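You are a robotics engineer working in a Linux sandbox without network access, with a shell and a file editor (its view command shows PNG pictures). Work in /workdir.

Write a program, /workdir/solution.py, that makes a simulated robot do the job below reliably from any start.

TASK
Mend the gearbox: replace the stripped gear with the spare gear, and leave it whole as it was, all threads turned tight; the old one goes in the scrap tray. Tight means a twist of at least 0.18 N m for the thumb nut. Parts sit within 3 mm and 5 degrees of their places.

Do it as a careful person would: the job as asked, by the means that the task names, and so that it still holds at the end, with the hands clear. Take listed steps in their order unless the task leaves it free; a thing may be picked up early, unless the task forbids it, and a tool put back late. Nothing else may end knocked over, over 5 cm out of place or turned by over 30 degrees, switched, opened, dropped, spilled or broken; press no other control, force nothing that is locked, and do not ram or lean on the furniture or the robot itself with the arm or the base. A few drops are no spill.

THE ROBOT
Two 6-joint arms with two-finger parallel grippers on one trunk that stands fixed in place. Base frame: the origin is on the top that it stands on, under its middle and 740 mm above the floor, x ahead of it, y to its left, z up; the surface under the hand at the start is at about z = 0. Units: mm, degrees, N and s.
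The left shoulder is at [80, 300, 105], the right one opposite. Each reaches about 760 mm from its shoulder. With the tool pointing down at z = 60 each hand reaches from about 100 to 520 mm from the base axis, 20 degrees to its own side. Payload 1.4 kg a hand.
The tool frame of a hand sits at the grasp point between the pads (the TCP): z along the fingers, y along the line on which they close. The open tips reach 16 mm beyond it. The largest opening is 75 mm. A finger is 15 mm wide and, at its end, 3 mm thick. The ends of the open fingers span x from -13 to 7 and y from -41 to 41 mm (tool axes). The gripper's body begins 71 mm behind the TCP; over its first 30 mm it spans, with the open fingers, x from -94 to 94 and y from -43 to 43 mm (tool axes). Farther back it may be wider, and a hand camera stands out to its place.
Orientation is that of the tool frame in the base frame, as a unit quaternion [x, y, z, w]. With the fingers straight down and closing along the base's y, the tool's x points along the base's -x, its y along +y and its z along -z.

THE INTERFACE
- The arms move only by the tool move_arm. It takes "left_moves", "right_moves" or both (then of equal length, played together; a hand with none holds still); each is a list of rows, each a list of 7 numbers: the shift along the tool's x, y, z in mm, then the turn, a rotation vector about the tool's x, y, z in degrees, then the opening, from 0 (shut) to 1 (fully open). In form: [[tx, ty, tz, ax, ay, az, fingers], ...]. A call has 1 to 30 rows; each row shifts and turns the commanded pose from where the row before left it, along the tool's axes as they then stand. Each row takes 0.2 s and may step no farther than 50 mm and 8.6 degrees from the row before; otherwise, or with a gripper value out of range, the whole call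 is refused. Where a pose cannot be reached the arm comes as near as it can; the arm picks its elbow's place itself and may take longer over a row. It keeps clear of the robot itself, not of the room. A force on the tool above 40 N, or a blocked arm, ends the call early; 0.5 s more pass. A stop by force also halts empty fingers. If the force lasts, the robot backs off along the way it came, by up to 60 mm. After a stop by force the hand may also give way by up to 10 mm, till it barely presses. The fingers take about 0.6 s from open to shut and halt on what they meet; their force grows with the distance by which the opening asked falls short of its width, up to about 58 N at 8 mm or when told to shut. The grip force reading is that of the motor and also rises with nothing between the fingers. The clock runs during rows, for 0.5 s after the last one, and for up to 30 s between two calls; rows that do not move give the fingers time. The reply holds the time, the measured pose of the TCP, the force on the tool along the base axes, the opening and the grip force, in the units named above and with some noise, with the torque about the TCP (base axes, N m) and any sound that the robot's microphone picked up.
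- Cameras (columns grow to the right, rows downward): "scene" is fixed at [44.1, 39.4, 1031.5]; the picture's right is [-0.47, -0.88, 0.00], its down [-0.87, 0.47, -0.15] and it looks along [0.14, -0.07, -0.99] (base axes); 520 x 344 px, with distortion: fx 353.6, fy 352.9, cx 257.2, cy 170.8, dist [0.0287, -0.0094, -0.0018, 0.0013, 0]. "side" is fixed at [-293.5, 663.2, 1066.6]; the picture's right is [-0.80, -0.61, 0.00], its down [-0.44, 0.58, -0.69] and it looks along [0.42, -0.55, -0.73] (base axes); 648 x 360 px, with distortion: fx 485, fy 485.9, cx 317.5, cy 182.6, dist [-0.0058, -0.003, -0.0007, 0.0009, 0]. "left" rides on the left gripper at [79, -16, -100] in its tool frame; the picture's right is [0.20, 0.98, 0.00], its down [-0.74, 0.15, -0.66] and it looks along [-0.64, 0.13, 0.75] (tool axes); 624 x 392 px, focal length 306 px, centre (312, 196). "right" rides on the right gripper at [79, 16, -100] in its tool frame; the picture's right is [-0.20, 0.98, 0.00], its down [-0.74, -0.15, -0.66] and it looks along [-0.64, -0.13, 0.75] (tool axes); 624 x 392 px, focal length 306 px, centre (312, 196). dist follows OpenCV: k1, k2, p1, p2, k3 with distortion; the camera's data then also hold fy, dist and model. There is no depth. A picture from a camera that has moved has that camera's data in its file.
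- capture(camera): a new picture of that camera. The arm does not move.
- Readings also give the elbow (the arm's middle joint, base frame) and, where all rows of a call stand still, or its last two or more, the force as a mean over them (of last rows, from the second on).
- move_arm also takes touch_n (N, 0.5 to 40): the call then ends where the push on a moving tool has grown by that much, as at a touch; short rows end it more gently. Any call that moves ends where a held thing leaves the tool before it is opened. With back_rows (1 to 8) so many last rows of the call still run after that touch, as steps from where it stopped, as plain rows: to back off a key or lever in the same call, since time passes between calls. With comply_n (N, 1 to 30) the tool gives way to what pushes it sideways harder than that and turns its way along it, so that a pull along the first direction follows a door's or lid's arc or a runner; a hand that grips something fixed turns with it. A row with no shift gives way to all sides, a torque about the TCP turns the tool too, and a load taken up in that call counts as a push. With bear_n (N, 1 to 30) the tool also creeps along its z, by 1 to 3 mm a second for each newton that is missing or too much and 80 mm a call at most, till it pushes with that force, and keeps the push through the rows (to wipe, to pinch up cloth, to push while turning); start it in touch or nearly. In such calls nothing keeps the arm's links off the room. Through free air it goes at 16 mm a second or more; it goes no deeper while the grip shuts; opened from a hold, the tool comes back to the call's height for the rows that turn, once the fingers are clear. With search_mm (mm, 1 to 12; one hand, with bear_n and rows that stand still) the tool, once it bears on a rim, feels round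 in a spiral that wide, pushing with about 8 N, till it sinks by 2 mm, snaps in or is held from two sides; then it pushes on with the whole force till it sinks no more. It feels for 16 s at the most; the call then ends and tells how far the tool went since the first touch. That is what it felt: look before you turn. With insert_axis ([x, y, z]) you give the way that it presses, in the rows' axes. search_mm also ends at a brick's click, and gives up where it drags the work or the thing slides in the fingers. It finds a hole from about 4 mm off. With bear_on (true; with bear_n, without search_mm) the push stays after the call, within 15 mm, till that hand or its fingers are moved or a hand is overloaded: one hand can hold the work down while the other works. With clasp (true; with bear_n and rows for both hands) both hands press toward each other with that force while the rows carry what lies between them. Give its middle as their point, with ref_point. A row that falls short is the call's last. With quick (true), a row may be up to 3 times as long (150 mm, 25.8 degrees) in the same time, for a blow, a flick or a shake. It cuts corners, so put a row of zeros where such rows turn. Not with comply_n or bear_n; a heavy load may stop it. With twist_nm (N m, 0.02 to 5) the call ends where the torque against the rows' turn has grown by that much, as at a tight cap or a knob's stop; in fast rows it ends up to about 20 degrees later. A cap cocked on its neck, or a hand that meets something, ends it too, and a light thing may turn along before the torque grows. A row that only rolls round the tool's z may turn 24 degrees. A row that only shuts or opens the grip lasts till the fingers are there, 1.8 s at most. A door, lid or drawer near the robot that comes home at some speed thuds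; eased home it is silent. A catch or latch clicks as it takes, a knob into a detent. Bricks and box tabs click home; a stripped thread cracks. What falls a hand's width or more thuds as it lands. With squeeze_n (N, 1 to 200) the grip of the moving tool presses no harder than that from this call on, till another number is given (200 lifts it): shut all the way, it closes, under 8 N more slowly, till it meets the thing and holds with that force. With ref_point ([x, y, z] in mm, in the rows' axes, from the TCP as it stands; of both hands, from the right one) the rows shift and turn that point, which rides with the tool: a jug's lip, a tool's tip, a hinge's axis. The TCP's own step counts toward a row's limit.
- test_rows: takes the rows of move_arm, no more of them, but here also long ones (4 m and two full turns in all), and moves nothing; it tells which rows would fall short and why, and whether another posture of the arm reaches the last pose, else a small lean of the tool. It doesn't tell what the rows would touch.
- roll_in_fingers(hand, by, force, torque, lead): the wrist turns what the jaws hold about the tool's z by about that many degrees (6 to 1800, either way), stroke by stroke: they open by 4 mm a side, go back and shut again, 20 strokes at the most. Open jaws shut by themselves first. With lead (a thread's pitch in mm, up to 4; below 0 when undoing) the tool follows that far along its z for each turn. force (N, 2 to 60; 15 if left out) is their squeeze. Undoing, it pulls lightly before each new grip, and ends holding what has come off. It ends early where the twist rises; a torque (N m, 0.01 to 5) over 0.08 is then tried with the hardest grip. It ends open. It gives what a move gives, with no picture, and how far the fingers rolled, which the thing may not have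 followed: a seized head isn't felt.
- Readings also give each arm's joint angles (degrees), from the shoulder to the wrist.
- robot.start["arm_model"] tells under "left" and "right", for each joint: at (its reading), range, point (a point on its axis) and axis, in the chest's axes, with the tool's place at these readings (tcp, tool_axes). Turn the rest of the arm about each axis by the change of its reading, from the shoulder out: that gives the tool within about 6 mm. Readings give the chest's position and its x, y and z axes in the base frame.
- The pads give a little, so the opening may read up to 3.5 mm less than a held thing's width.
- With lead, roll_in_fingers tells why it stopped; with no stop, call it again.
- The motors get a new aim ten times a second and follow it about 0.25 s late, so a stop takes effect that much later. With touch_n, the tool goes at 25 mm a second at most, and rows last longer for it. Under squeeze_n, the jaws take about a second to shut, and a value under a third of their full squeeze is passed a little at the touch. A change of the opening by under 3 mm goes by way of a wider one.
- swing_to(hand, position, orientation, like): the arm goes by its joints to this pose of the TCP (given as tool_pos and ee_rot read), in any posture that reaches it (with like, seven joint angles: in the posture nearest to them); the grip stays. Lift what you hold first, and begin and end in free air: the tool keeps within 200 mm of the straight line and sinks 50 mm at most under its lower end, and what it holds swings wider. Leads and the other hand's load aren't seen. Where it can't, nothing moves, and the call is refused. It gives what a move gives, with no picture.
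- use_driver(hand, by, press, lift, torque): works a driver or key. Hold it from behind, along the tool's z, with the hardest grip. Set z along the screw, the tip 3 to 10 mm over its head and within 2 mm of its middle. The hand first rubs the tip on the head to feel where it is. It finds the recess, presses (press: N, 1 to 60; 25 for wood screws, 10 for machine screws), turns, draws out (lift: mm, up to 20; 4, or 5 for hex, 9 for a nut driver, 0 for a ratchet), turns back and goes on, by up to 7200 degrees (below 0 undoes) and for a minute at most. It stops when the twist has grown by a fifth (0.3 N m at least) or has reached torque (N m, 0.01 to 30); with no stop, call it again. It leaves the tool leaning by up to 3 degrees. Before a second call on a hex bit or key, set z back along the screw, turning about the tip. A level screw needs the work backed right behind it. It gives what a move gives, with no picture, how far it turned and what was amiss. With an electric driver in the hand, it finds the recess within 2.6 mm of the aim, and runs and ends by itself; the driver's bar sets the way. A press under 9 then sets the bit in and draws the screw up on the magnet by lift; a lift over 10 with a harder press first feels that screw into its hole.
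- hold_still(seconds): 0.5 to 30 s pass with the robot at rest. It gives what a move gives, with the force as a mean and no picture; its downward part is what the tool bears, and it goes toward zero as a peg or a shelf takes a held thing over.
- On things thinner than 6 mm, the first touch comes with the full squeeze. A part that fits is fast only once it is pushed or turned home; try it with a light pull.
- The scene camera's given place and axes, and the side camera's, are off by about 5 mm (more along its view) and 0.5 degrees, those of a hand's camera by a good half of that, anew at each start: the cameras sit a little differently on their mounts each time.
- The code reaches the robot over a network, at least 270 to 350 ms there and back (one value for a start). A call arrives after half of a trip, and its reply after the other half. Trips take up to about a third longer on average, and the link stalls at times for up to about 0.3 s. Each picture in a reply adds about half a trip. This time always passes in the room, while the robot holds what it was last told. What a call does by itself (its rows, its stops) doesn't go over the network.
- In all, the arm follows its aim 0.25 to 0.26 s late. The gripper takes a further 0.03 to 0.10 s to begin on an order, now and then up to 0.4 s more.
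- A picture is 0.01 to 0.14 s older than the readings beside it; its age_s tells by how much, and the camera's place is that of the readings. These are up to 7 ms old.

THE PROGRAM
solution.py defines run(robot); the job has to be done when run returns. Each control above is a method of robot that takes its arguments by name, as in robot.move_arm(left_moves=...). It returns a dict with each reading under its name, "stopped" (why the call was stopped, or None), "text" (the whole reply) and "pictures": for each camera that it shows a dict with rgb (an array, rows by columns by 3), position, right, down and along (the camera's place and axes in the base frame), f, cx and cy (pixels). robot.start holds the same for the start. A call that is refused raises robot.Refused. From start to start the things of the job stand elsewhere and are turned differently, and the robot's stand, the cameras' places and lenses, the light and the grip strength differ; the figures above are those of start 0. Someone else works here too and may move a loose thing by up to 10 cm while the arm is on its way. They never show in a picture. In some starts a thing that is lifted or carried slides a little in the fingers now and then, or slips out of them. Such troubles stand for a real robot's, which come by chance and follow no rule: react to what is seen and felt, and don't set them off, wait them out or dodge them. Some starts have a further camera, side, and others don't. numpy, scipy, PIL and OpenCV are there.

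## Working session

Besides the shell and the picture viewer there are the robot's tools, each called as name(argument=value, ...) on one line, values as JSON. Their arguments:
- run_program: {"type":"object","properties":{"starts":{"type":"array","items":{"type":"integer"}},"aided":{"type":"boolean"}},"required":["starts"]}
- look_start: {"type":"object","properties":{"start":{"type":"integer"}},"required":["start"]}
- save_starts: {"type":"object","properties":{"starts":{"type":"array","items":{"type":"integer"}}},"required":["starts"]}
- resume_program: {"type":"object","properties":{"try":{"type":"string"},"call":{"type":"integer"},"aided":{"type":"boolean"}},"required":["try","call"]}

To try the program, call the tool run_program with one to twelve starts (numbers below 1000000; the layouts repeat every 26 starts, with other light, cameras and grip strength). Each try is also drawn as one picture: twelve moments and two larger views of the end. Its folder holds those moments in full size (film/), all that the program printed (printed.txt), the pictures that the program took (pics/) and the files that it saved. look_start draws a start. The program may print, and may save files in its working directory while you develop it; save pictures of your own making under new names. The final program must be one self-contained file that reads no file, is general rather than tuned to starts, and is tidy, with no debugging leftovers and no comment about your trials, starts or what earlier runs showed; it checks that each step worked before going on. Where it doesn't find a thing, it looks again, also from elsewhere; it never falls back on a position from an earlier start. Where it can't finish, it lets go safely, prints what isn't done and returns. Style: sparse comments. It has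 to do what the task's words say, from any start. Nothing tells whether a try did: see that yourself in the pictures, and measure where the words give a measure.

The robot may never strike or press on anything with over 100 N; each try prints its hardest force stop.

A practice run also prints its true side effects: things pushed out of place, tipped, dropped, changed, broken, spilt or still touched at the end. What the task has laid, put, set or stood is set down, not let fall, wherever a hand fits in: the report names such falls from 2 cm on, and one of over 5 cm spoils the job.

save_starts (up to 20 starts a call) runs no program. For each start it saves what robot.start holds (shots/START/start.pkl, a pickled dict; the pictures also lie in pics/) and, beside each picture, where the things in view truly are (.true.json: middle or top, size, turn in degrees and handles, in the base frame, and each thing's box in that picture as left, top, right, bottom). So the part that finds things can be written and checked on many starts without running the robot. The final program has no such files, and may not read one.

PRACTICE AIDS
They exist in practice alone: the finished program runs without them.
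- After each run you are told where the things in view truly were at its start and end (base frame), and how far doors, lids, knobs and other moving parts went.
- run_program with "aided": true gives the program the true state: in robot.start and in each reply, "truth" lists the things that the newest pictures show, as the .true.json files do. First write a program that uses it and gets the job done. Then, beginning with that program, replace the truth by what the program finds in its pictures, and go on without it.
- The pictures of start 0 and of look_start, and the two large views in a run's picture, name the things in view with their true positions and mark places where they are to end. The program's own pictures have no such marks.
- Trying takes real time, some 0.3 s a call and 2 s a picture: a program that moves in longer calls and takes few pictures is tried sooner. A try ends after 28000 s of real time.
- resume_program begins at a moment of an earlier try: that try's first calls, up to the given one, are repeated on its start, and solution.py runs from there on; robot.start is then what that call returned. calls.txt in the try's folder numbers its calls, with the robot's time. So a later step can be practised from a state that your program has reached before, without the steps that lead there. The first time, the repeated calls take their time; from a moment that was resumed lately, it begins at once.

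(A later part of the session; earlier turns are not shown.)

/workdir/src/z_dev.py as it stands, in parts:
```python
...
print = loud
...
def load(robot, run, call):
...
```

```bash
cd /workdir && python3 - <<'EOF'
import pickle
st=pickle.load(open('shots/2/start.pkl','rb'))
import numpy as np
for s in ('left','right'): print(np.round(st['arm_model'][s]['axis'],1).tolist())
EOF
grep -v "settle" runs/014_start22/trace.txt | cut -c1-190 | awk 'NR<=20 || (NR>38 && NR<135)' | sed 's/  */ /g'
```

```text
[[0.0, 0.0, -1.0], [0.0, 1.0, 0.0], [0.0, 0.0, 0.0], [0.0, 1.0, 0.0], [0.0, 1.0, 0.0], [1.0, -0.0, -0.0], [0.0, 0.0, 1.0]]
[[0.0, 0.0, 1.0], [-0.0, 1.0, 0.0], [0.0, 0.0, 0.0], [-0.0, 1.0, 0.0], [-0.0, 1.0, 0.0], [-1.0, -0.0, 0.0], [-0.0, 0.0, -1.0]]
[8 22s] check_camera [ 80.32 -15.77 -103.96] [-0.29 -0.1 4.99]
[10 26s] sight 0.92 353 [ 7.24 4.78 -1.96 -1.48 1.67 0.18]
[12 32s] sight 0.94 298 [ 0.67 -1.92 0.37 0.23 0.18 -0.08]
[14 39s] sight 0.74 192 [ 0.88 0.99 -0.46 0.13 -0.07 0.1 ]
[16 39s] survey [342.02 169.06] -134.8 [ 35.07 121.17] [476.72 285.75] [ 0.64 -0.72 1.41 1.07 1.59 0.47 3.23 2.48 2.45 -0.68 0.14 -0.13 0.15 -0.05 -0.01]
[16 39s] == remove thumb nut
[19 50s] sight 0.94 370 [-0.46 -0.82 0.84 -0.04 -0.23 0.08]
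[23 56s] close_on thumb nut 23.6 44.5 [ 1.34 1.07 16.36]
[24 60s] stroke [-2.7 -0.89 0.84] [-1.6, -0.6, -7.8] -0.01 23.9
[28 67s] close_on thumb nut 24.1 45.0 [ 1.2 1.06 16.11]
[29 71s] stroke [-2.51 -0.73 0.7 ] [-1.8, -0.9, -7.2] -0.01 24.1
[33 78s] close_on thumb nut 24.1 45.1 [ 0.88 1.02 16.37]
[34 82s] stroke [-2.59 -0.34 0.74] [-1.7, -1.4, -6.0] 0.0 24.1
[38 89s] close_on thumb nut 23.8 44.9 [ 2.21 1.02 17.05]
[39 93s] stroke [-2.56 -0.99 0.78] [-2.1, -0.6, -7.7] 0.01 23.8
[43 102s] close_on thumb nut 24.2 43.8 [ 1.35 1.03 16.24]
[44 106s] stroke [-2.01 -0.82 0.91] [1.9, -1.5, -5.0] -0.05 24.2
[48 113s] close_on thumb nut 24.0 45.2 [ 1.22 0.84 16.41]
[49 117s] stroke [-1.5 -0.77 1.63] [7.0, -2.6, -2.1] -0.07 24.0
[53 124s] close_on thumb nut 23.8 44.7 [ 0.94 0.88 16.78]
[98 218s] close_on thumb nut 24.4 45.2 [ 1.45 1.25 17.25]
[99 222s] stroke [-1.38 3.04 0.96] [-1.0, 1.3, -6.7] -0.01 24.4
[103 229s] close_on thumb nut 23.7 45.2 [ 1.59 1.37 17.46]
[104 233s] stroke [-1.59 3.17 0.63] [-1.0, 0.2, -7.6] 0.02 23.6
[108 240s] close_on thumb nut 24.0 45.1 [ 1.97 0.9 17.36]
[109 244s] stroke [-1.63 1.72 0.78] [-0.7, 2.1, -6.7] -0.04 24.0
[113 252s] close_on thumb nut 24.2 44.9 [ 1.9 0.71 17.74]
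[114 256s] stroke [-1.53 1.75 0.72] [-0.4, -0.5, -7.8] -0.05 24.2
[118 263s] close_on thumb nut 23.9 45.1 [ 2.32 0.97 16.81]
[119 267s] stroke [-1.26 1.94 0.82] [-0.9, 0.7, -5.3] -0.1 23.7
[123 274s] close_on thumb nut 24.0 45.6 [ 2.69 1.06 16.52]
[124 278s] stroke [-1.5 1.45 0.78] [1.0, 0.4, -4.5] -0.06 24.0
[128 286s] close_on thumb nut 24.1 45.4 [ 2.16 0.81 17.18]
[129 290s] stroke [-1.1 1.7 1.04] [1.2, -1.2, -6.3] -0.05 24.1
[133 297s] close_on thumb nut 23.9 45.4 [ 2.05 0.69 17.34]
[134 301s] stroke [-0.62 1.78 8.86] [-4.6, 2.0, -2.9] 0.05 23.9
[135 302s] == park
[135 302s] free_spot [332 372] 121.48218
[137 308s] measure thumb nut True 0.90 36 [ 0.52 -0.19 -0.63 0.03 0.3 0. ] [332.95 372. 35.59] tilt 0.2 ([341.0, 368.0, 43.0], -155.0, 1)
[147 321s] lower 0.3 [0.0, 0.1, -0.3] [334.3 371.43 18.3 ] 1
[150 324s] measure thumb nut True 0.94 66 [ 0.04 -0.01 -0.22 0. 0. -0. ] [332.93 371.78 0.1 ] tilt 0.4 ([342.0, 369.0, 7.0], -155.0, 0)
[150 324s] == remove bearing plate
[152 328s] sight 0.93 289 [0.98 0.58 2.07 0.04 0.42 0.21]
[155 332s] sight 0.90 281 [-0.91 -0.08 -1.36 0.02 -0.02 -0.09]
[157 335s] close_on bearing plate 16.9 39.4 [ 1.6 0.62 20.38]
[159 338s] sight 0.94 118 [-0.4 0.27 0.22 -0.01 -0.06 -0.07]
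[159 338s] measure bearing plate True 0.91 147 [ 0.15 -0.22 0.06 0. -0.09 0.13] [350.34 176.43 100.35] tilt 0.1 ([349.0, 164.0, 106.0], -135.0, 0)
[159 338s] == park
[159 338s] free_spot [188 -12] 139.18144
[161 342s] measure bearing plate True 0.93 193 [ 0.07 0.11 -0.17 0.14 -0.05 -0.08] [187.33 -12.39 34.25] tilt 0.4 ([182.0, -22.0, 36.0], -160.0, 0)
[168 353s] lower 5.2 [1.2, -5.4, 0.7] [187.31 -14.39 25.7 ] 0
[171 355s] measure bearing plate True 0.94 221 [ 0.77 -0.15 0.13 0.02 -0.18 -0.15] [186.21 -12.77 5.34] tilt 0.4 ([182.0, -23.0, 7.0], -160.0, 0)
[171 355s] == scrap stripped gear
[173 360s] sight 0.91 157 [ 0.6 -1.69 -0.16 -0.02 0.23 0.18]
[178 365s] sight 0.88 148 [-1.15 1.23 -0.17 -0.1 -0.15 -0.01]
[184 373s] close_on stripped gear 16.8 40.9 [ 1.75 0.88 33.11]
[186 378s] sight 0.95 145 [ 0.41 -0.16 -0.06 -0.02 -0.07 -0.1 ]
[186 378s] measure stripped gear False 0.56 25 [ 0.51 -0.41 0.64 0.06 0.03 -0. ] [349.39 177.31 102.34] tilt 0.4 ([355.0, 173.0, 116.0], -137.0, 1)
[186 378s] measure stripped gear False 0.58 26 [ 0.64 -0.56 1.18 0.35 -0.17 -0. ] [349.39 177.31 102.34] tilt 0.4 ([355.0, 173.0, 116.0], -137.0, 1)
[186 378s] == find scrap tray
[188 382s] measure scrap tray True 0.79 72 [-3.15 -3.99 -2.27 0.01 0.06 1.25] [481.62 287.12 -2.27] tilt 0.1 ([484.0, 282.0, 14.0], -36.0, 0)
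[190 384s] measure scrap tray True 0.97 88 [ 0.69 2.61 2.93 -0.01 0.06 -1.38] [479.56 285.37 0.66] tilt 0.1 ([484.0, 282.0, 14.0], -36.0, 0)
[192 386s] measure scrap tray True 0.90 102 [ 0.12 0.34 -0.42 0.12 0.13 0.07] [479.26 285.17 0.24] tilt 0.3 ([484.0, 282.0, 14.0], -36.0, 0)
[196 392s] lower 5.3 [1.7, -0.2, 0.4] [480.07 284.49 38.46] 0
[199 395s] == install spare gear
[199 395s] == find spare gear
[199 395s] roomiest [ 35.07 121.17] 80
[201 402s] measure spare gear True 0.95 40 [ 0.57 0.17 1.15 0.01 -0.02 -0. ] [ 35.43 121.83 1.15] tilt 0.0 ([40.0, 118.0, 14.0], -109.0, 0)
[201 402s] roomiest [ 35.43 121.83] 80
[203 404s] measure spare gear True 0.93 39 [-0.32 -0.75 -0.13 0.01 -0.03 0. ] [ 35.75 122.58 1.02] tilt 0.0 ([40.0, 118.0, 14.0], -109.0, 0)
[205 407s] measure spare gear True 0.89 31 [-0.2 -0.58 -0.16 -0. -0.03 0. ] [ 35.95 123.16 0.87] tilt 0.1 ([40.0, 118.0, 14.0], -109.0, 0)
[207 409s] measure spare gear True 0.73 22 [-0.06 -0.51 0.11 0.01 -0.01 -0. ] [ 36.02 123.67 0.98] tilt 0.1 ([40.0, 118.0, 14.0], -109.0, 0)
[208 411s] close_on spare gear 16.8 40.3 [ 1.68 0.24 33.88]
[210 413s] measure spare gear True 0.71 22 [ 0.07 -0.06 0.44 0.27 -0.23 -0. ] [ 36.04 124.78 23.05] tilt 0.3 ([41.0, 119.0, 36.0], -109.0, 0)
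[212 418s] sight 0.97 141 [ 0.31 -1.07 -0.4 -0.09 0.08 0.17]
[212 418s] measure spare gear True 0.65 28 [ 0.26 0.01 0.41 0.22 -0.23 -0. ] [349.04 176.19 109.92] tilt 0.2 ([356.0, 172.0, 123.0], -134.0, 0)
[214 420s] sight 0.96 148 [-0.17 -0.25 -0.12 0.02 0.02 0.02]
[214 420s] measure spare gear True 0.64 28 [ 0.23 0.06 0.32 0.18 -0.19 -0. ] [348.98 176.58 100.07] tilt 0.5 ([356.0, 172.0, 113.0], -134.0, 0)
[216 422s] sight 0.95 146 [ 0.17 0.69 0.62 -0.01 -0.02 -0.15]
[216 422s] measure spare gear True 0.68 30 [ 0.18 0.05 0.24 0.07 -0.16 -0. ] [349.9 176.92 93.74] tilt 0.4 ([357.0, 172.0, 107.0], -134.0, 0)
[224 432s] thread_on 81.9 [6.5, -3.2, 3.0]
[228 439s] push True -20 53.0 [1.6, -0.8, 4.8]
[233 445s] sight 0.95 166 [ 0.32 0.18 0.33 -0.1 0.05 0.08]
[233 445s] measure spare gear False 0.48 30 [ 0.12 -0.14 0.33 0.3 0.13 -0. ] [349.61 176.68 52. ] tilt 0.0 ([356.0, 172.0, 66.0], -134.0, 0)
[235 448s] sight 0.93 166 [ 0. -1.63 -0.16 -0.04 -0.08 0.04]
[235 448s] measure spare gear False 0.50 30 [ 0.4 0.17 -0.28 -0.01 0.54 -0. ] [349.61 176.68 52. ] tilt 0.0 ([356.0, 172.0, 66.0], -134.0, 0)
[235 448s] the spare gear is not down on its seat; trying again
[235 448s] == recover spare gear
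[239 454s] sight 0.93 164 [ 0.79 1.66 -0.33 0.14 0.08 -0.36]
[239 454s] measure spare gear False 0.49 30 [ 0.15 -0.14 0.21 0.29 0.19 -0. ] [349.61 176.68 52. ] tilt 0.0 ([356.0, 172.0, 66.0], -134.0, 0)
[241 458s] sight 0.86 146 [ 0.11 -1.8 0.05 -0.02 -0.01 0.41]
[241 458s] measure spare gear False 0.49 30 [ 0.32 0.07 -0.12 0.08 0.45 -0. ] [349.61 176.68 52. ] tilt 0.0 ([356.0, 172.0, 66.0], -134.0, 0)
[241 458s] == install spare gear
[241 458s] == find spare gear
[241 458s] roomiest [348.7 177.05] -20
[243 461s] measure spare gear False 0.48 32 [-0.49 1.81 0.04 -0. -0.01 0. ] [348.7 177.05 52.95] tilt 0.3 ([356.0, 172.0, 66.0], -134.0, 0)
[250 476s] roomiest [145.1 447.12] 0
[252 482s] measure spare gear False 0.00 0 [0. 0. 0. 0. 0. 0.] [348.7 177.05 52.95] tilt 0.3 ([356.0, 172.0, 66.0], -134.0, 0)
[252 482s] roomiest [210.1 559.71] 0
[254 486s] measure spare gear False 0.00 0 [0. 0. 0. 0. 0. 0.] [348.7 177.05 52.95] tilt 0.3 ([356.0, 172.0, 66.0], -134.0, 0)
[254 486s] roomiest [207.32 384.9 ] 0
[256 490s] measure spare gear False 0.00 0 [0. 0. 0. 0. 0. 0.] [348.7 177.05 52.95] tilt 0.3 ([356.0, 172.0, 66.0], -134.0, 0)
[256 490s] roomiest [319.91 449.9 ] 0
[258 493s] measure spare gear False 0.00 0 [0. 0. 0. 0. 0. 0.] [348.7 177.05 52.95] tilt 0.3 ([356.0, 172.0, 66.0], -134.0, 0)
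[258 493s] roomiest [230.1 299.9] 0
[260 496s] measure spare gear False 0.00 0 [0. 0. 0. 0. 0. 0.] [348.7 177.05 52.95] tilt 0.3 ([356.0, 172.0, 66.0], -134.0, 0)
[260 496s] roomiest [360.1 299.9] 20
[262 500s] measure spare gear False 0.62 10 [ 0.45 -0.25 -0.38 -0. -0. 0. ] [348.7 177.05 52.95] tilt 0.3 ([356.0, 172.0, 66.0], -134.0, 0)
[262 500s] roomiest [207.32 214.9 ] 60
[264 504s] measure spare gear False 0.58 14 [ 2.36 1.97 -1.43 0. -0.02 0. ] [348.7 177.05 52.95] tilt 0.3 ([356.0, 172.0, 66.0], -134.0, 0)
[264 504s] roomiest [145.1 152.68] -40
[266 509s] measure spare gear False 0.00 0 [0. 0. 0. 0. 0. 0.] [348.7 177.05 52.95] tilt 0.3 ([356.0, 172.0, 66.0], -134.0, 0)
[266 509s] roomiest [210.1 40.09] 0
[268 513s] measure spare gear False 0.48 12 [-0.19 -1.3 0.12 0. -0.01 0. ] [348.7 177.05 52.95] tilt 0.3 ([356.0, 172.0, 66.0], -134.0, 0)
[268 513s] the spare gear was not found; trying again
[268 513s] == recover spare gear
```

```bash
cd /workdir && cat mk.sh && wc -l src/*.py && cat src/a_geo.py src/b_vis.py
```

```text
#!/bin/bash
cat /workdir/src/[a-y]_*.py "$@" > /workdir/solution.py
  126 src/a_geo.py
  350 src/b_vis.py
  188 src/c_hand.py
  551 src/d_job.py
   84 src/z_dev.py
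 1299 total
"""Replace the stripped gear of the gearbox. Units are mm, degrees and N; poses are 4x4 matrices."""
import cv2
import numpy as np
from scipy.spatial.transform import Rotation

inv, norm = np.linalg.inv, np.linalg.norm


class Trouble(Exception):
    """A step cannot be finished."""


# ---------------------------------------------------------------- geometry

def rot(vector):
    return cv2.Rodrigues(np.radians(np.array(vector, float)))[0]


def rotvec(R):
    return Rotation.from_matrix(R).as_rotvec(degrees=True)


def pose(position=(0, 0, 0), R=None):
    T = np.eye(4)
    T[:3, 3] = position
    if R is not None:
        T[:3, :3] = R
    return T


def delta(x):
    return pose(x[:3], rot(x[3:]))


def spin(angle):
    return pose(R=rot([0, 0, angle]))


def raised(T, height):
    return pose([0, 0, height]) @ T


def apply(T, X):
    return np.asarray(X, float) @ T[:3, :3].T + T[:3, 3]


def gap(A, B):
    """Shift and turn, in base axes, that take pose A to pose B."""
    return np.r_[B[:3, 3] - A[:3, 3], rotvec(B[:3, :3] @ A[:3, :3].T)]


def nudged(T, x):
    return pose(T[:3, 3] + x[:3], rot(x[3:]) @ T[:3, :3])


def bearing(v):
    return np.degrees(np.arctan2(v[1], v[0]))


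def wrap(angle, period=360):
    return (angle + period / 2) % period - period / 2


def slant(T):
    return np.degrees(np.arccos(np.clip(T[2, 2], -1, 1)))


def circle(count, start=0):
    angle = np.radians(start + np.arange(count) * 360 / count)
    return np.c_[np.cos(angle), np.sin(angle)]


DOWN = pose(R=np.diag([-1., 1, -1]))


def refine(residual, x, sigma, weight=1, scale=None, rounds=4):
    """Gauss-Newton with a zero-mean prior; with a scale, large residuals count less."""
    for _ in range(rounds):
        r = residual(x)
        J = np.stack([(residual(x + .01 * e) - r) / .01 for e in np.eye(len(x))], 1)
        w = weight * np.ones(len(r))
        if scale:
            w /= (1 + (r / scale) ** 2) ** 2 * 4 * scale ** 2
        H = J.T @ (J * w[:, None]) + np.diag(1 / sigma ** 2)
        x = x - np.linalg.solve(H, J.T @ (w * r) + x / sigma ** 2)
    return x, H


JOINTS = [0, 1, 3, 4, 5, 6]


class Kinematics:
    def __init__(self, start, side):
        model, chest = start['arm_model'][side], np.array(start['chest position'])
        self.zero, self.limits = np.array(model['at'])[JOINTS], np.array(model['range'])[JOINTS]
        self.points = np.array(model['point'])[JOINTS] + chest
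        self.axes = np.array(model['axis'])[JOINTS]
        self.axes /= norm(self.axes, axis=1)[:, None]
        self.tool = pose(model['tcp'] + chest, Rotation.from_matrix(np.array(model['tool_axes']).T).as_matrix())

    def chain(self, q):
        T, axes, points = np.eye(4), [], []
        for axis, point, angle in zip(self.axes, self.points, q - self.zero):
            axes.append(T[:3, :3] @ axis)
            points.append(apply(T, point))
            R = rot(axis * angle)
            T = T @ pose(point - R @ point, R)
        return T @ self.tool, np.array(axes), np.array(points)

    def forward(self, q):
        return self.chain(q)[0]

    def inverse(self, goal, q):
        """Joint angles near q for the pose, or None."""
        for _ in range(30):
            T, axes, points = self.chain(q)
            error = gap(T, goal)
            if np.abs(error).max() < 1e-3:
                return q
            J = np.vstack([np.radians(np.cross(axes, T[:3, 3] - points).T), axes.T])
            step = np.linalg.solve(J.T @ J + 1e-4 * np.eye(6), J.T @ error)
            q = q + step * min(1, 20 / np.abs(step).max())
        return None

    def margin(self, q):
        return -99 if q is None else np.minimum(q - self.limits[:, 0], self.limits[:, 1] - q).min()


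# ---------------------------------------------------------------- models of the things

TABLE, BLUE, DARK, BRASS, STEEL, WHITE, HOLE, OTHER = range(8)
BLUENESS = np.array([-.15, 1, .25, -1, .15, 0, np.nan, np.nan])


class Solid:
    """An upright cylinder of radius a or, with b, a slab of half sides a and b with round corners."""

    def __init__(self, stuff, z0, z1, x, a, b=None, corner=None, hole=0, edges=True):
        self.round = b is None
        b, corner = (a, a) if self.round else (b, corner)
        self.stuff, self.z0, self.z1, self.hole, self.edges = stuff, z0, z1, hole, edges
        self.centre, self.radius = np.array([x, 0.]), corner
        flat = np.array([a - corner, b - corner])
        sides = circle(24)
        self.normals = np.vstack([np.c_[sides, np.zeros(24)], [[0, 0, 1], [0, 0, -1]]])
        self.offsets = np.r_[sides @ self.centre + np.abs(sides) @ flat + corner, z1, -z0]
        count = 4 * max(4, int(corner))
        outward = [circle(count, 180 / count)[:count if corner > 1 else 0]]
        rim = [np.sign(outward[0]) * flat + corner * outward[0]]
        for axis, half, length in ((np.array([0, 1]), b, flat[0]), (np.array([1, 0]), a, flat[1])):
            along = np.linspace(-length, length, int(length / 1.5) + 2)[1:-1, None] * axis[::-1]
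            for sign in (1, -1):
                rim.append(along + sign * half * axis)
                outward.append(np.tile(sign * axis, (len(along), 1)))
        self.rim, self.outward = np.vstack(rim) + self.centre, np.vstack(outward)

    def lines(self, eye):
        """Points on the edges as seen from the eye, and the edges' directions there."""
        def level(points, outward, z):
            return np.c_[points, np.full(len(points), z), -outward[:, 1], outward[:, 0], np.zeros(len(points))]
        rows = [level(self.rim, self.outward, z) for z in (self.z1, self.z0)]
        if self.round:
            towards = eye[:2] - self.centre
            spread = np.degrees(np.arccos(min(1, self.radius / norm(towards))))
            for angle in (bearing(towards) + spread, bearing(towards) - spread):
                x, y = self.centre + self.radius * circle(1, angle)[0]
                rows.append([[x, y, z, 0, 0, 1] for z in np.linspace(self.z0, self.z1, 8)[1:-1]])
        if self.hole:
            rows.append(level(self.centre + self.hole * circle(12), circle(12), self.z1))
        return np.vstack(rows)

    def hit(self, eye, rays):
        rate = rays @ self.normals.T
        t = (self.offsets - self.normals @ eye) / np.where(np.abs(rate) < 1e-9, 1e-9, rate)
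        enter, leave = np.where(rate < 0, t, -np.inf).max(1), np.where(rate >= 0, t, np.inf).min(1)
        enter = np.where((enter < leave) & (enter > 0), enter, np.inf)
        stuff = np.full(len(rays), self.stuff)
        if self.hole:
            X = eye + rays * np.minimum(enter, 1e4)[:, None]
            stuff[(norm(X[:, :2] - self.centre, axis=1) < self.hole) & (X[:, 2] > self.z1 - .01)] = HOLE
        return enter, stuff


# Gearbox frame: origin on the table under the plate's middle, x from the pinion to the output gear.
STUDS, GEAR_SHAFT, OUTPUT_SHAFT = (-72, 72), -10.75, 27.05
DECK, PLATE_SEAT, NUT_SEAT, STUD_TOP, SHAFT_TOP = 52, 81.7, 85.5, 94, 87.5


def nut_model(x=0, z=0):
    return [Solid(BRASS, z + 5.5, z + 13.6, x, 12.55, hole=3.4), Solid(OTHER, z, z + 5.5, x, 7, edges=False)]


def plate_model(x=0, z=0):
    """The origin is under the bush of the gear that is to be replaced."""
    bushes = [Solid(BRASS, z + 3.8, z + 13, x + u, 8.75, hole=3.2) for u in (0, OUTPUT_SHAFT - GEAR_SHAFT)]
    return [Solid(BLUE, z, z + 3.8, x - GEAR_SHAFT, 83.8, 13.85, 7)] + bushes


def gear_model(x=0, z=0):
    return [Solid(OTHER, z + 9, z + 17, x, 24, edges=False), Solid(OTHER, z, z + 28, x, 8.5, edges=False)]


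TEETH, ROOT, WHEEL_TOP = 30, 20.63, 17
GEAR_BORE = [Solid(WHITE, 0, 28, 0, 8.5, hole=3.2)]


def tray_model():
    return [Solid(BRASS, 0, 28, 0, 60, 50, 10)]


def frame_model():
    solids = [Solid(DARK, 0, 4.5, 0, 96, 40.2, .5), Solid(BLUE, 48.3, DECK, 0, 86.1, 32, 7)]
    bulk = [(DECK, 60, OUTPUT_SHAFT, 28.5), (DECK, 80, OUTPUT_SHAFT, 8), (DECK, 69, -44, 12)]
    bulk += [(DECK, SHAFT_TOP, x, 3) for x in (GEAR_SHAFT, OUTPUT_SHAFT)]
    for x in STUDS:
        bulk += [(DECK, PLATE_SEAT, x, 6), (PLATE_SEAT, STUD_TOP, x, 3)]
        solids.append(Solid(DARK, 5, 47, x, 7, 18, .5, edges=False))
    return solids + [Solid(OTHER, *shape, edges=False) for shape in bulk]


# In the tool frame, y counted from the pad: the fingers' hulls, and their outlines as the hand camera sees them.
FINGER_HULLS = [
    np.array([[8, 0, 13.5], [8, 2.3, 13.5], [3, -1.2, 14.5], [-6, -1.5, 11], [-6, 2, 11], [8, 6.8, -13], [8, 0, -13],
              [-25, 0, -13], [-25, 7, -13]]),
    np.array([[8, 6.8, -13], [8, 0, -13], [-25, 0, -13], [-25, 7, -13], [8, 23.5, -52], [8, 25, -60], [8, 3, -60],
              [-70, 1, -62], [-70, 20, -62]])]
FINGER_OUTLINES = np.array([
    [[-40.1, .72, -28.93], [-8.81, -1.06, 7.97], [3.35, -.92, 13.78], [7.67, .09, 13.02], [7.79, 1.74, 12.76],
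     [7.65, 6.52, -13.54], [7.86, 18.37, -42.18]],
    [[-40.1, .83, -28.92], [-4.46, -1.14, 10.92], [3.39, -.42, 13.61], [7.47, .11, 12.86], [7.94, 1.86, 12.83],
     [7.83, 6.6, -13.41], [7.98, 18.47, -42.15]]])


# ---------------------------------------------------------------- pictures

def sample(image, pixels):
    count = pixels.size // 2
    grid = np.resize(pixels.astype(np.float32), (count // 512 + 1, 512, 2))
    values = cv2.remap(image, grid, None, cv2.INTER_LINEAR, borderMode=cv2.BORDER_REPLICATE)
    return values.reshape(grid.size // 2, -1)[:count].reshape(pixels.shape[:-1] + image.shape[2:])


def given_pose(picture):
    axes = np.c_[picture['right'], picture['down'], picture['along']]
    return pose(picture['position'], Rotation.from_matrix(axes).as_matrix())


GRID_STEP = 2
GRID = np.moveaxis(np.mgrid[-100:700:GRID_STEP, -700:700:GRID_STEP], 0, -1)

# Tests on log(blue / red), log(green / red) and log(brightness), each less the table's.
COLOURS = dict(
    bare=lambda b, g, light: (np.abs(b) < .045) & (np.abs(g) < .028) & (light > -.7),
    white=lambda b, g, light: (b > .055) & (b < .22) & (np.abs(g - .03) < .06) & (light > -.6),
    blue_and_brass=lambda b, g, light: (b > .35) | (b < -.25) & (g > .7 * b),
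    red=lambda b, g, light: (g < -.4) & (g < .7 * b),
    brass=lambda b, g, light: (b < -.25) & (g > .36 * b),
    brown=lambda b, g, light: (b < -.25) & (g < .3 * b) & (g > .7 * b))


def cells(points):
    index = np.round((np.asarray(points)[..., :2] - GRID[0, 0]) / GRID_STEP).astype(int)
    return tuple(np.moveaxis(np.clip(index, 0, np.array(GRID.shape[:2]) - 1), -1, 0))


class Match:
    """A fitted model: its parameters, their information matrix, and the share of its edge points found."""

    def __init__(self, x, information=None, share=0., count=0):
        self.x, self.information, self.share, self.count = x, information, share, count

    def __bool__(self):
        return bool(self.share > .6 and self.count >= 15)


class View:
    """A picture and its camera's pose. A scene is a list of solids with their poses in the camera's frame."""

    def __init__(self, picture, place=None, table=None):
        self.place = given_pose(picture) if place is None else place
        self.focal = np.array([picture['f'], picture.get('fy', picture['f'])])
        self.middle = np.array([picture['cx'], picture['cy']]) - .5
        self.lens = picture.get('dist')
        self.rgb = picture['rgb'].astype(np.float32)
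        r, g, b = cv2.split(cv2.GaussianBlur(self.rgb, (0, 0), .7))
        self.cues = np.dstack([np.clip((b - r) / (r + g + b + 20) / .3, -1, 1), np.log(r + g + b + 30)])
        r, g, b = np.log([r + 8, g + 8, b + 8])
        self.tint, self.table = np.dstack([b - r, g - r, (r + g + b) / 3]), table
        self.mask = np.ones(r.shape, np.uint8)
        self.mask[3:-3, 3:-3] = 0

    def pixels(self, T, X):
        Y = apply(T, X)
        p = Y[..., :2] / np.maximum(Y[..., 2:], 1)
        if self.lens is not None:
            k1, k2, p1, p2, k3 = self.lens
            r2 = np.minimum((p ** 2).sum(-1, keepdims=True), 1.5)
            p = p * (1 + r2 * (k1 + r2 * (k2 + r2 * k3)) + 2 * (p @ [[p2], [p1]])) + r2 * [p2, p1]
        return p * self.focal + self.middle

    def hidden(self, pixels):
        column, row = np.moveaxis(np.clip(np.round(pixels), 0, np.array(self.mask.shape[::-1]) - 1).astype(int), -1, 0)
        return self.mask[row, column] > 0

    def hide_hand(self, mount, width):
        half, sign = width / 2, np.sign(mount[1, 3])
        hulls = [(hull + [0, half, 0]) * [1, k, 1] for hull in FINGER_HULLS for k in (1, -1)]
        for ys, zs in (((-half - 25, 38 - half), (-59, -80)), ((-45, half + 22), (-67, -85))):
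            hulls.append([[x, sign * y, z] for x in (7, -60) for y in ys for z in zs])
        hand = np.zeros_like(self.mask)
        for hull in hulls:
            cv2.fillConvexPoly(hand, cv2.convexHull(np.round(self.pixels(inv(mount), hull)).astype(np.int32)), 1)
        hand[int(.93 * len(hand)):] = 1
        self.mask |= cv2.dilate(hand, np.ones((3, 3), np.uint8))

    def tints(self, points, z):
        """The tints of these points at this height, and whether they are in sight."""
        X = np.concatenate([points, np.full(points.shape[:-1] + (1,), z)], -1)
        p = self.pixels(inv(self.place), X)
        return sample(self.tint, p), ~self.hidden(p) & ((X - self.place[:3, 3]) @ self.place[:3, 2] > 20)

    def table_tint(self):
        """The commonest tint in front of the robot."""
        tints, seen = self.tints(np.mgrid[100:340:12, -330:330:12].reshape(2, -1).T, 0)
        tints = tints[seen]
        votes = (np.abs(tints[:, None] - tints) < [.03, .02, .5]).all(2)
        return np.median(tints[votes[votes.sum(1).argmax()]], 0)

    def plan(self, colour, z):
        """Where on the GRID this colour is seen, were everything at this height."""
        tints, seen = self.tints(GRID, z)
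        return (COLOURS[colour](*np.moveaxis(tints - self.table, -1, 0)) & seen).astype(np.uint8)

    def patches(self, colour, z, length, width):
        """Poses of the patches of this colour and about this size that have bare table round them."""
        plan = cv2.morphologyEx(self.plan(colour, z), cv2.MORPH_CLOSE, np.ones((int(width / 20) * 2 + 1,) * 2, np.uint8))
        plan = cv2.morphologyEx(plan, cv2.MORPH_OPEN, np.ones((3, 3), np.uint8))
        bare, found = self.plan('bare', z), []
        for contour in cv2.findContours(plan, cv2.RETR_EXTERNAL, cv2.CHAIN_APPROX_SIMPLE)[0]:
            points = GRID[contour[:, 0, 1], contour[:, 0, 0]].astype(np.float32)
            centre, (a, b), angle = cv2.minAreaRect(points)
            a, b, angle = (a, b, angle) if a > b else (b, a, angle + 90)
            misfit = np.abs(np.log(np.array([a + GRID_STEP, b + GRID_STEP]) / [length, width])).max()
            if misfit < .25 and cv2.contourArea(points) > .55 * a * b:
                T = pose([*centre, 0]) @ spin(angle)
                if bare[cells(apply(T, np.c_[circle(40) * [.6 * a + 12, .6 * b + 12], np.zeros(40)]))].mean() > .3:
                    found.append(T)
        return found

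    def cast(self, scene, pixels):
        """Depth and stuff at these pixels."""
        rays = np.c_[(pixels - self.middle) / self.focal, np.ones(len(pixels))]
        depth, stuff = np.full(len(rays), np.inf), np.full(len(rays), TABLE)
        for solids, T in scene:
            eye, turned = inv(T)[:3, 3], rays @ T[:3, :3]
            for solid in solids:
                distance, found = solid.hit(eye, turned)
                nearer = distance < depth
                depth[nearer], stuff[nearer] = distance[nearer], found[nearer]
        return depth, stuff

    def across(self, T, lines):
        """Pixels of edge points, and the directions across the edges."""
        p = self.pixels(T, lines[:, :3])
        along = self.pixels(T, lines[:, :3] + .1 * lines[:, 3:]) - p
        return p, along[:, ::-1] * [1, -1] / (norm(along, axis=1)[:, None] + 1e-12)

    def outline(self, solids, T, others):
        """The model's edge points that are in sight, and the step in blueness or brightness due at each."""
        lines = np.vstack([solid.lines(inv(T)[:3, 3]) for solid in solids if solid.edges])
        (p, n), z = self.across(T, lines), apply(T, lines[:, :3])[:, 2]
        keep = (z > 20) & ~(self.hidden(p) | self.hidden(p + 2 * n) | self.hidden(p - 2 * n))
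        lines, p, n, z = lines[keep], p[keep], n[keep], z[keep]
        depth, stuff = self.cast([(solids, T), *others], np.vstack([p + k * n for k in (0, -.6, .6, -2.5, 2.5)]))
        _, before, after, well_before, well_after = stuff.reshape(5, -1)
        change = np.nan_to_num(BLUENESS[after] - BLUENESS[before])
        step = np.c_[np.sign(change) * (np.abs(change) >= .7), np.zeros(len(p))]
        for dark, light in ((DARK, TABLE), (HOLE, BRASS), (HOLE, WHITE), (DARK, WHITE)):
            step[:, 1] += 1. * ((before == dark) & (after == light)) - ((after == dark) & (before == light))
        keep = (depth[:len(p)] > z - 1.5) & (before == well_before) & (after == well_after) & step.any(1)
        return lines[keep], step[keep]

    def edges(self, p, n, step, reach):
        """The picture's edges nearest to these pixels, and how clear they are."""
        t = np.arange(-reach, reach + .01, .5)
        P, half = p[:, None] + t[:, None] * n[:, None], 1.25 * n[:, None]
        rise = ((sample(self.cues, P + half) - sample(self.cues, P - half)) * step[:, None]).sum(2) * ~self.hidden(P)
        best = (rise * (1 - .35 * (t / reach) ** 2)).argmax(1)
        clear = np.clip((rise[np.arange(len(p)), best] - .08) / .2, 0, 1)
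        p, t = p + t[best][:, None] * n, np.arange(-3, 3.01, .25)
        colours = sample(self.rgb, p[:, None] + t[:, None] * n[:, None])
        profile = (colours * (colours[:, -7:].mean(1) - colours[:, :7].mean(1))[:, None]).sum(2)
        slope = (profile[:, 4:] - profile[:, :-4])[:, 3:-3]
        weight = np.clip(slope - .5 * slope.max(1)[:, None], 0, None)
        return p + (weight @ t[5:-5] / (weight.sum(1) + 1e-6))[:, None] * n, clear

    def roots(self, T, others, reach):
        """Like edges, for a gear's root circle: where the pattern of the teeth begins."""
        outward = circle(TEETH)
        lines = np.c_[ROOT * outward, np.full(TEETH, WHEEL_TOP), outward[:, ::-1] * [-1, 1], np.zeros(TEETH)]
        radii = ROOT + np.arange(-reach / 2 - 1.5, reach / 2 + 1.51, .125)
        around = circle(8 * TEETH)[(8 * np.arange(TEETH)[:, None] + np.arange(-7, 8)) % (8 * TEETH)]
        X = radii[:, None, None] * around[:, None]
        P = self.pixels(T, np.concatenate([X, np.full(X.shape[:-1] + (1,), WHEEL_TOP)], -1))
        colours = sample(self.rgb, P)
        wave = np.exp(1j * np.pi / 4 * np.arange(-7, 8)) * (8 - np.abs(np.arange(-7, 8))) / 32
        strength = norm(np.einsum('krac,a->krc', colours, wave), axis=2) / (norm(colours.mean((1, 2)), axis=1) + 20)[:, None]
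        rise = strength[:, 12:] - strength[:, :-12] - .5 * strength[:, :-12]
        best = rise.argmax(1)[:, None] + np.arange(13)
        slope = np.clip(np.diff(np.take_along_axis(strength, best, 1)), 0, None) ** 2 + 1e-12
        radius = (slope * (radii[best[:, 1:]] - .0625)).sum(1) / slope.sum(1)
        found = self.pixels(T, np.c_[radius[:, None] * outward, lines[:, 2]])
        depth = self.cast([([Solid(OTHER, WHEEL_TOP, 28, 0, 8.5)], T), *others], self.pixels(T, lines[:, :3]))[0]
        keep = (depth > apply(T, lines[:, :3])[:, 2]) & ~self.hidden(P[:, len(radii) // 2 - 8::8, 2:-2][:, :4]).any((1, 2))
        return lines[keep], found[keep], np.clip((rise.max(1) - .01) / .03, 0, 1)[keep]

    def trace(self, lines, step, T, reach):
        return (lines, *self.edges(*self.across(T, lines), step, reach))

    def snap(self, trace, place, x, sigma, stages):
        """Change the pose place(x) till the model's edge points lie where trace(pose, reach) finds them."""
        for reach, scale in stages:
            lines, found, clear = trace(place(x), reach)
            if len(lines) < 10:
                return Match(x)
            n = self.across(place(x), lines)[1]

            def residual(y):
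                return ((self.pixels(place(y), lines[:, :3]) - found) * n).sum(1)
            x, information = refine(residual, x, sigma, clear, scale)
        good = (np.abs(residual(x)) < 1) & (clear > .3)
        return Match(x, information, good.mean(), good.sum())

    def fit_gear(self, place, sigma, reach, others=(), tries=(np.zeros(6),)):
        def trace(T, span):
            bore = self.trace(*self.outline(GEAR_BORE, T, others), T, min(span, 4))
            return [np.concatenate(both) for both in zip(bore, self.roots(T, others, span))]
        stages = ((reach, reach / 2), (7, 3), (5, 2), (3, 1.2), (2, .8), (2, .7))
        return max((self.snap(trace, place, x, np.array(sigma, float), stages) for x in tries), key=lambda m: m.count)

    def fit(self, solids, place, sigma, reach, others=(), tries=(np.zeros(6),)):
        """Fit the model at place(x); it may lie up to reach pixels from where one of the tries puts it."""
        sigma = np.array(sigma, float)
        lines, step = self.outline(solids, place(tries[0]), others)
        if len(lines) < 10:
            return Match(tries[0])
        lines, step = lines[::len(lines) // 200 + 1], step[::len(lines) // 200 + 1]
        cues, span = cv2.GaussianBlur(self.cues, (0, 0), 1.5), 2 * np.arange(-(reach // 2), reach // 2 + 1)
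        shifts, results = np.stack(np.meshgrid(span, span), -1).reshape(-1, 1, 2), []
        for x in tries:
            p, n = self.across(place(x), lines)
            rise = ((sample(cues, p + shifts + 2.5 * n) - sample(cues, p + shifts - 2.5 * n)) * step).sum(2)
            score = (np.clip(rise, -.3, .6) * ~self.hidden(p + shifts)).mean(1)
            results.append((score.max(), x, p + shifts[score.argmax()]))
        _, x, found = max(results, key=lambda result: result[0])
        x, _ = refine(lambda y: (self.pixels(place(y), lines[:, :3]) - found).ravel(), x, sigma, .01)
        stages = ((7, 4), (5, 2.5), (3, 1.5), (2, .8), (2, .7))
        return self.snap(lambda T, span: self.trace(*self.outline(solids, T, others), T, span), place, x, sigma, stages)

    def fit_mount(self, mount, width):
        """The hand camera's true place on the gripper, from the fingers' outlines."""
        lines, sign = [], np.sign(mount[1, 3])
        for corners, k in zip(FINGER_OUTLINES, (sign, -sign)):
            corners = (corners + [0, width / 2, 0]) * [1, k, 1]
            for a, b, count in zip(corners, corners[1:], (24, 3, 0, 2, 12, 14)):
                lines += [[*(a + (b - a) * (.08 + .84 * (i + .5) / count)), *(k * (b - a) / norm(b - a))]
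                          for i in range(count)]
        lines = np.array(lines)
        shifts = np.mgrid[-6:6.1:.75, -6:6.1:.75, -14:14.1:1.5].reshape(3, -1).T
        p, n = self.pixels(pose(), apply(inv(mount), lines[:, :3]) - shifts[:, None]), self.across(inv(mount), lines)[1]
        light = cv2.GaussianBlur(self.cues[..., 1], (0, 0), 1.5)
        score = np.clip(sample(light, p + 2 * n) - sample(light, p - 2 * n), -.2, .4).mean(1)
        step = np.tile([0, 1.], (len(lines), 1))
        return self.snap(lambda T, span: self.trace(lines, step, T, span), lambda x: inv(mount @ delta(x)),
                         np.r_[shifts[score.argmax()], 0, 0, 0], np.array([3, 3, 6, .15, .15, .15]),
                         ((5, 2), (3, 1), (2, .5)))
```

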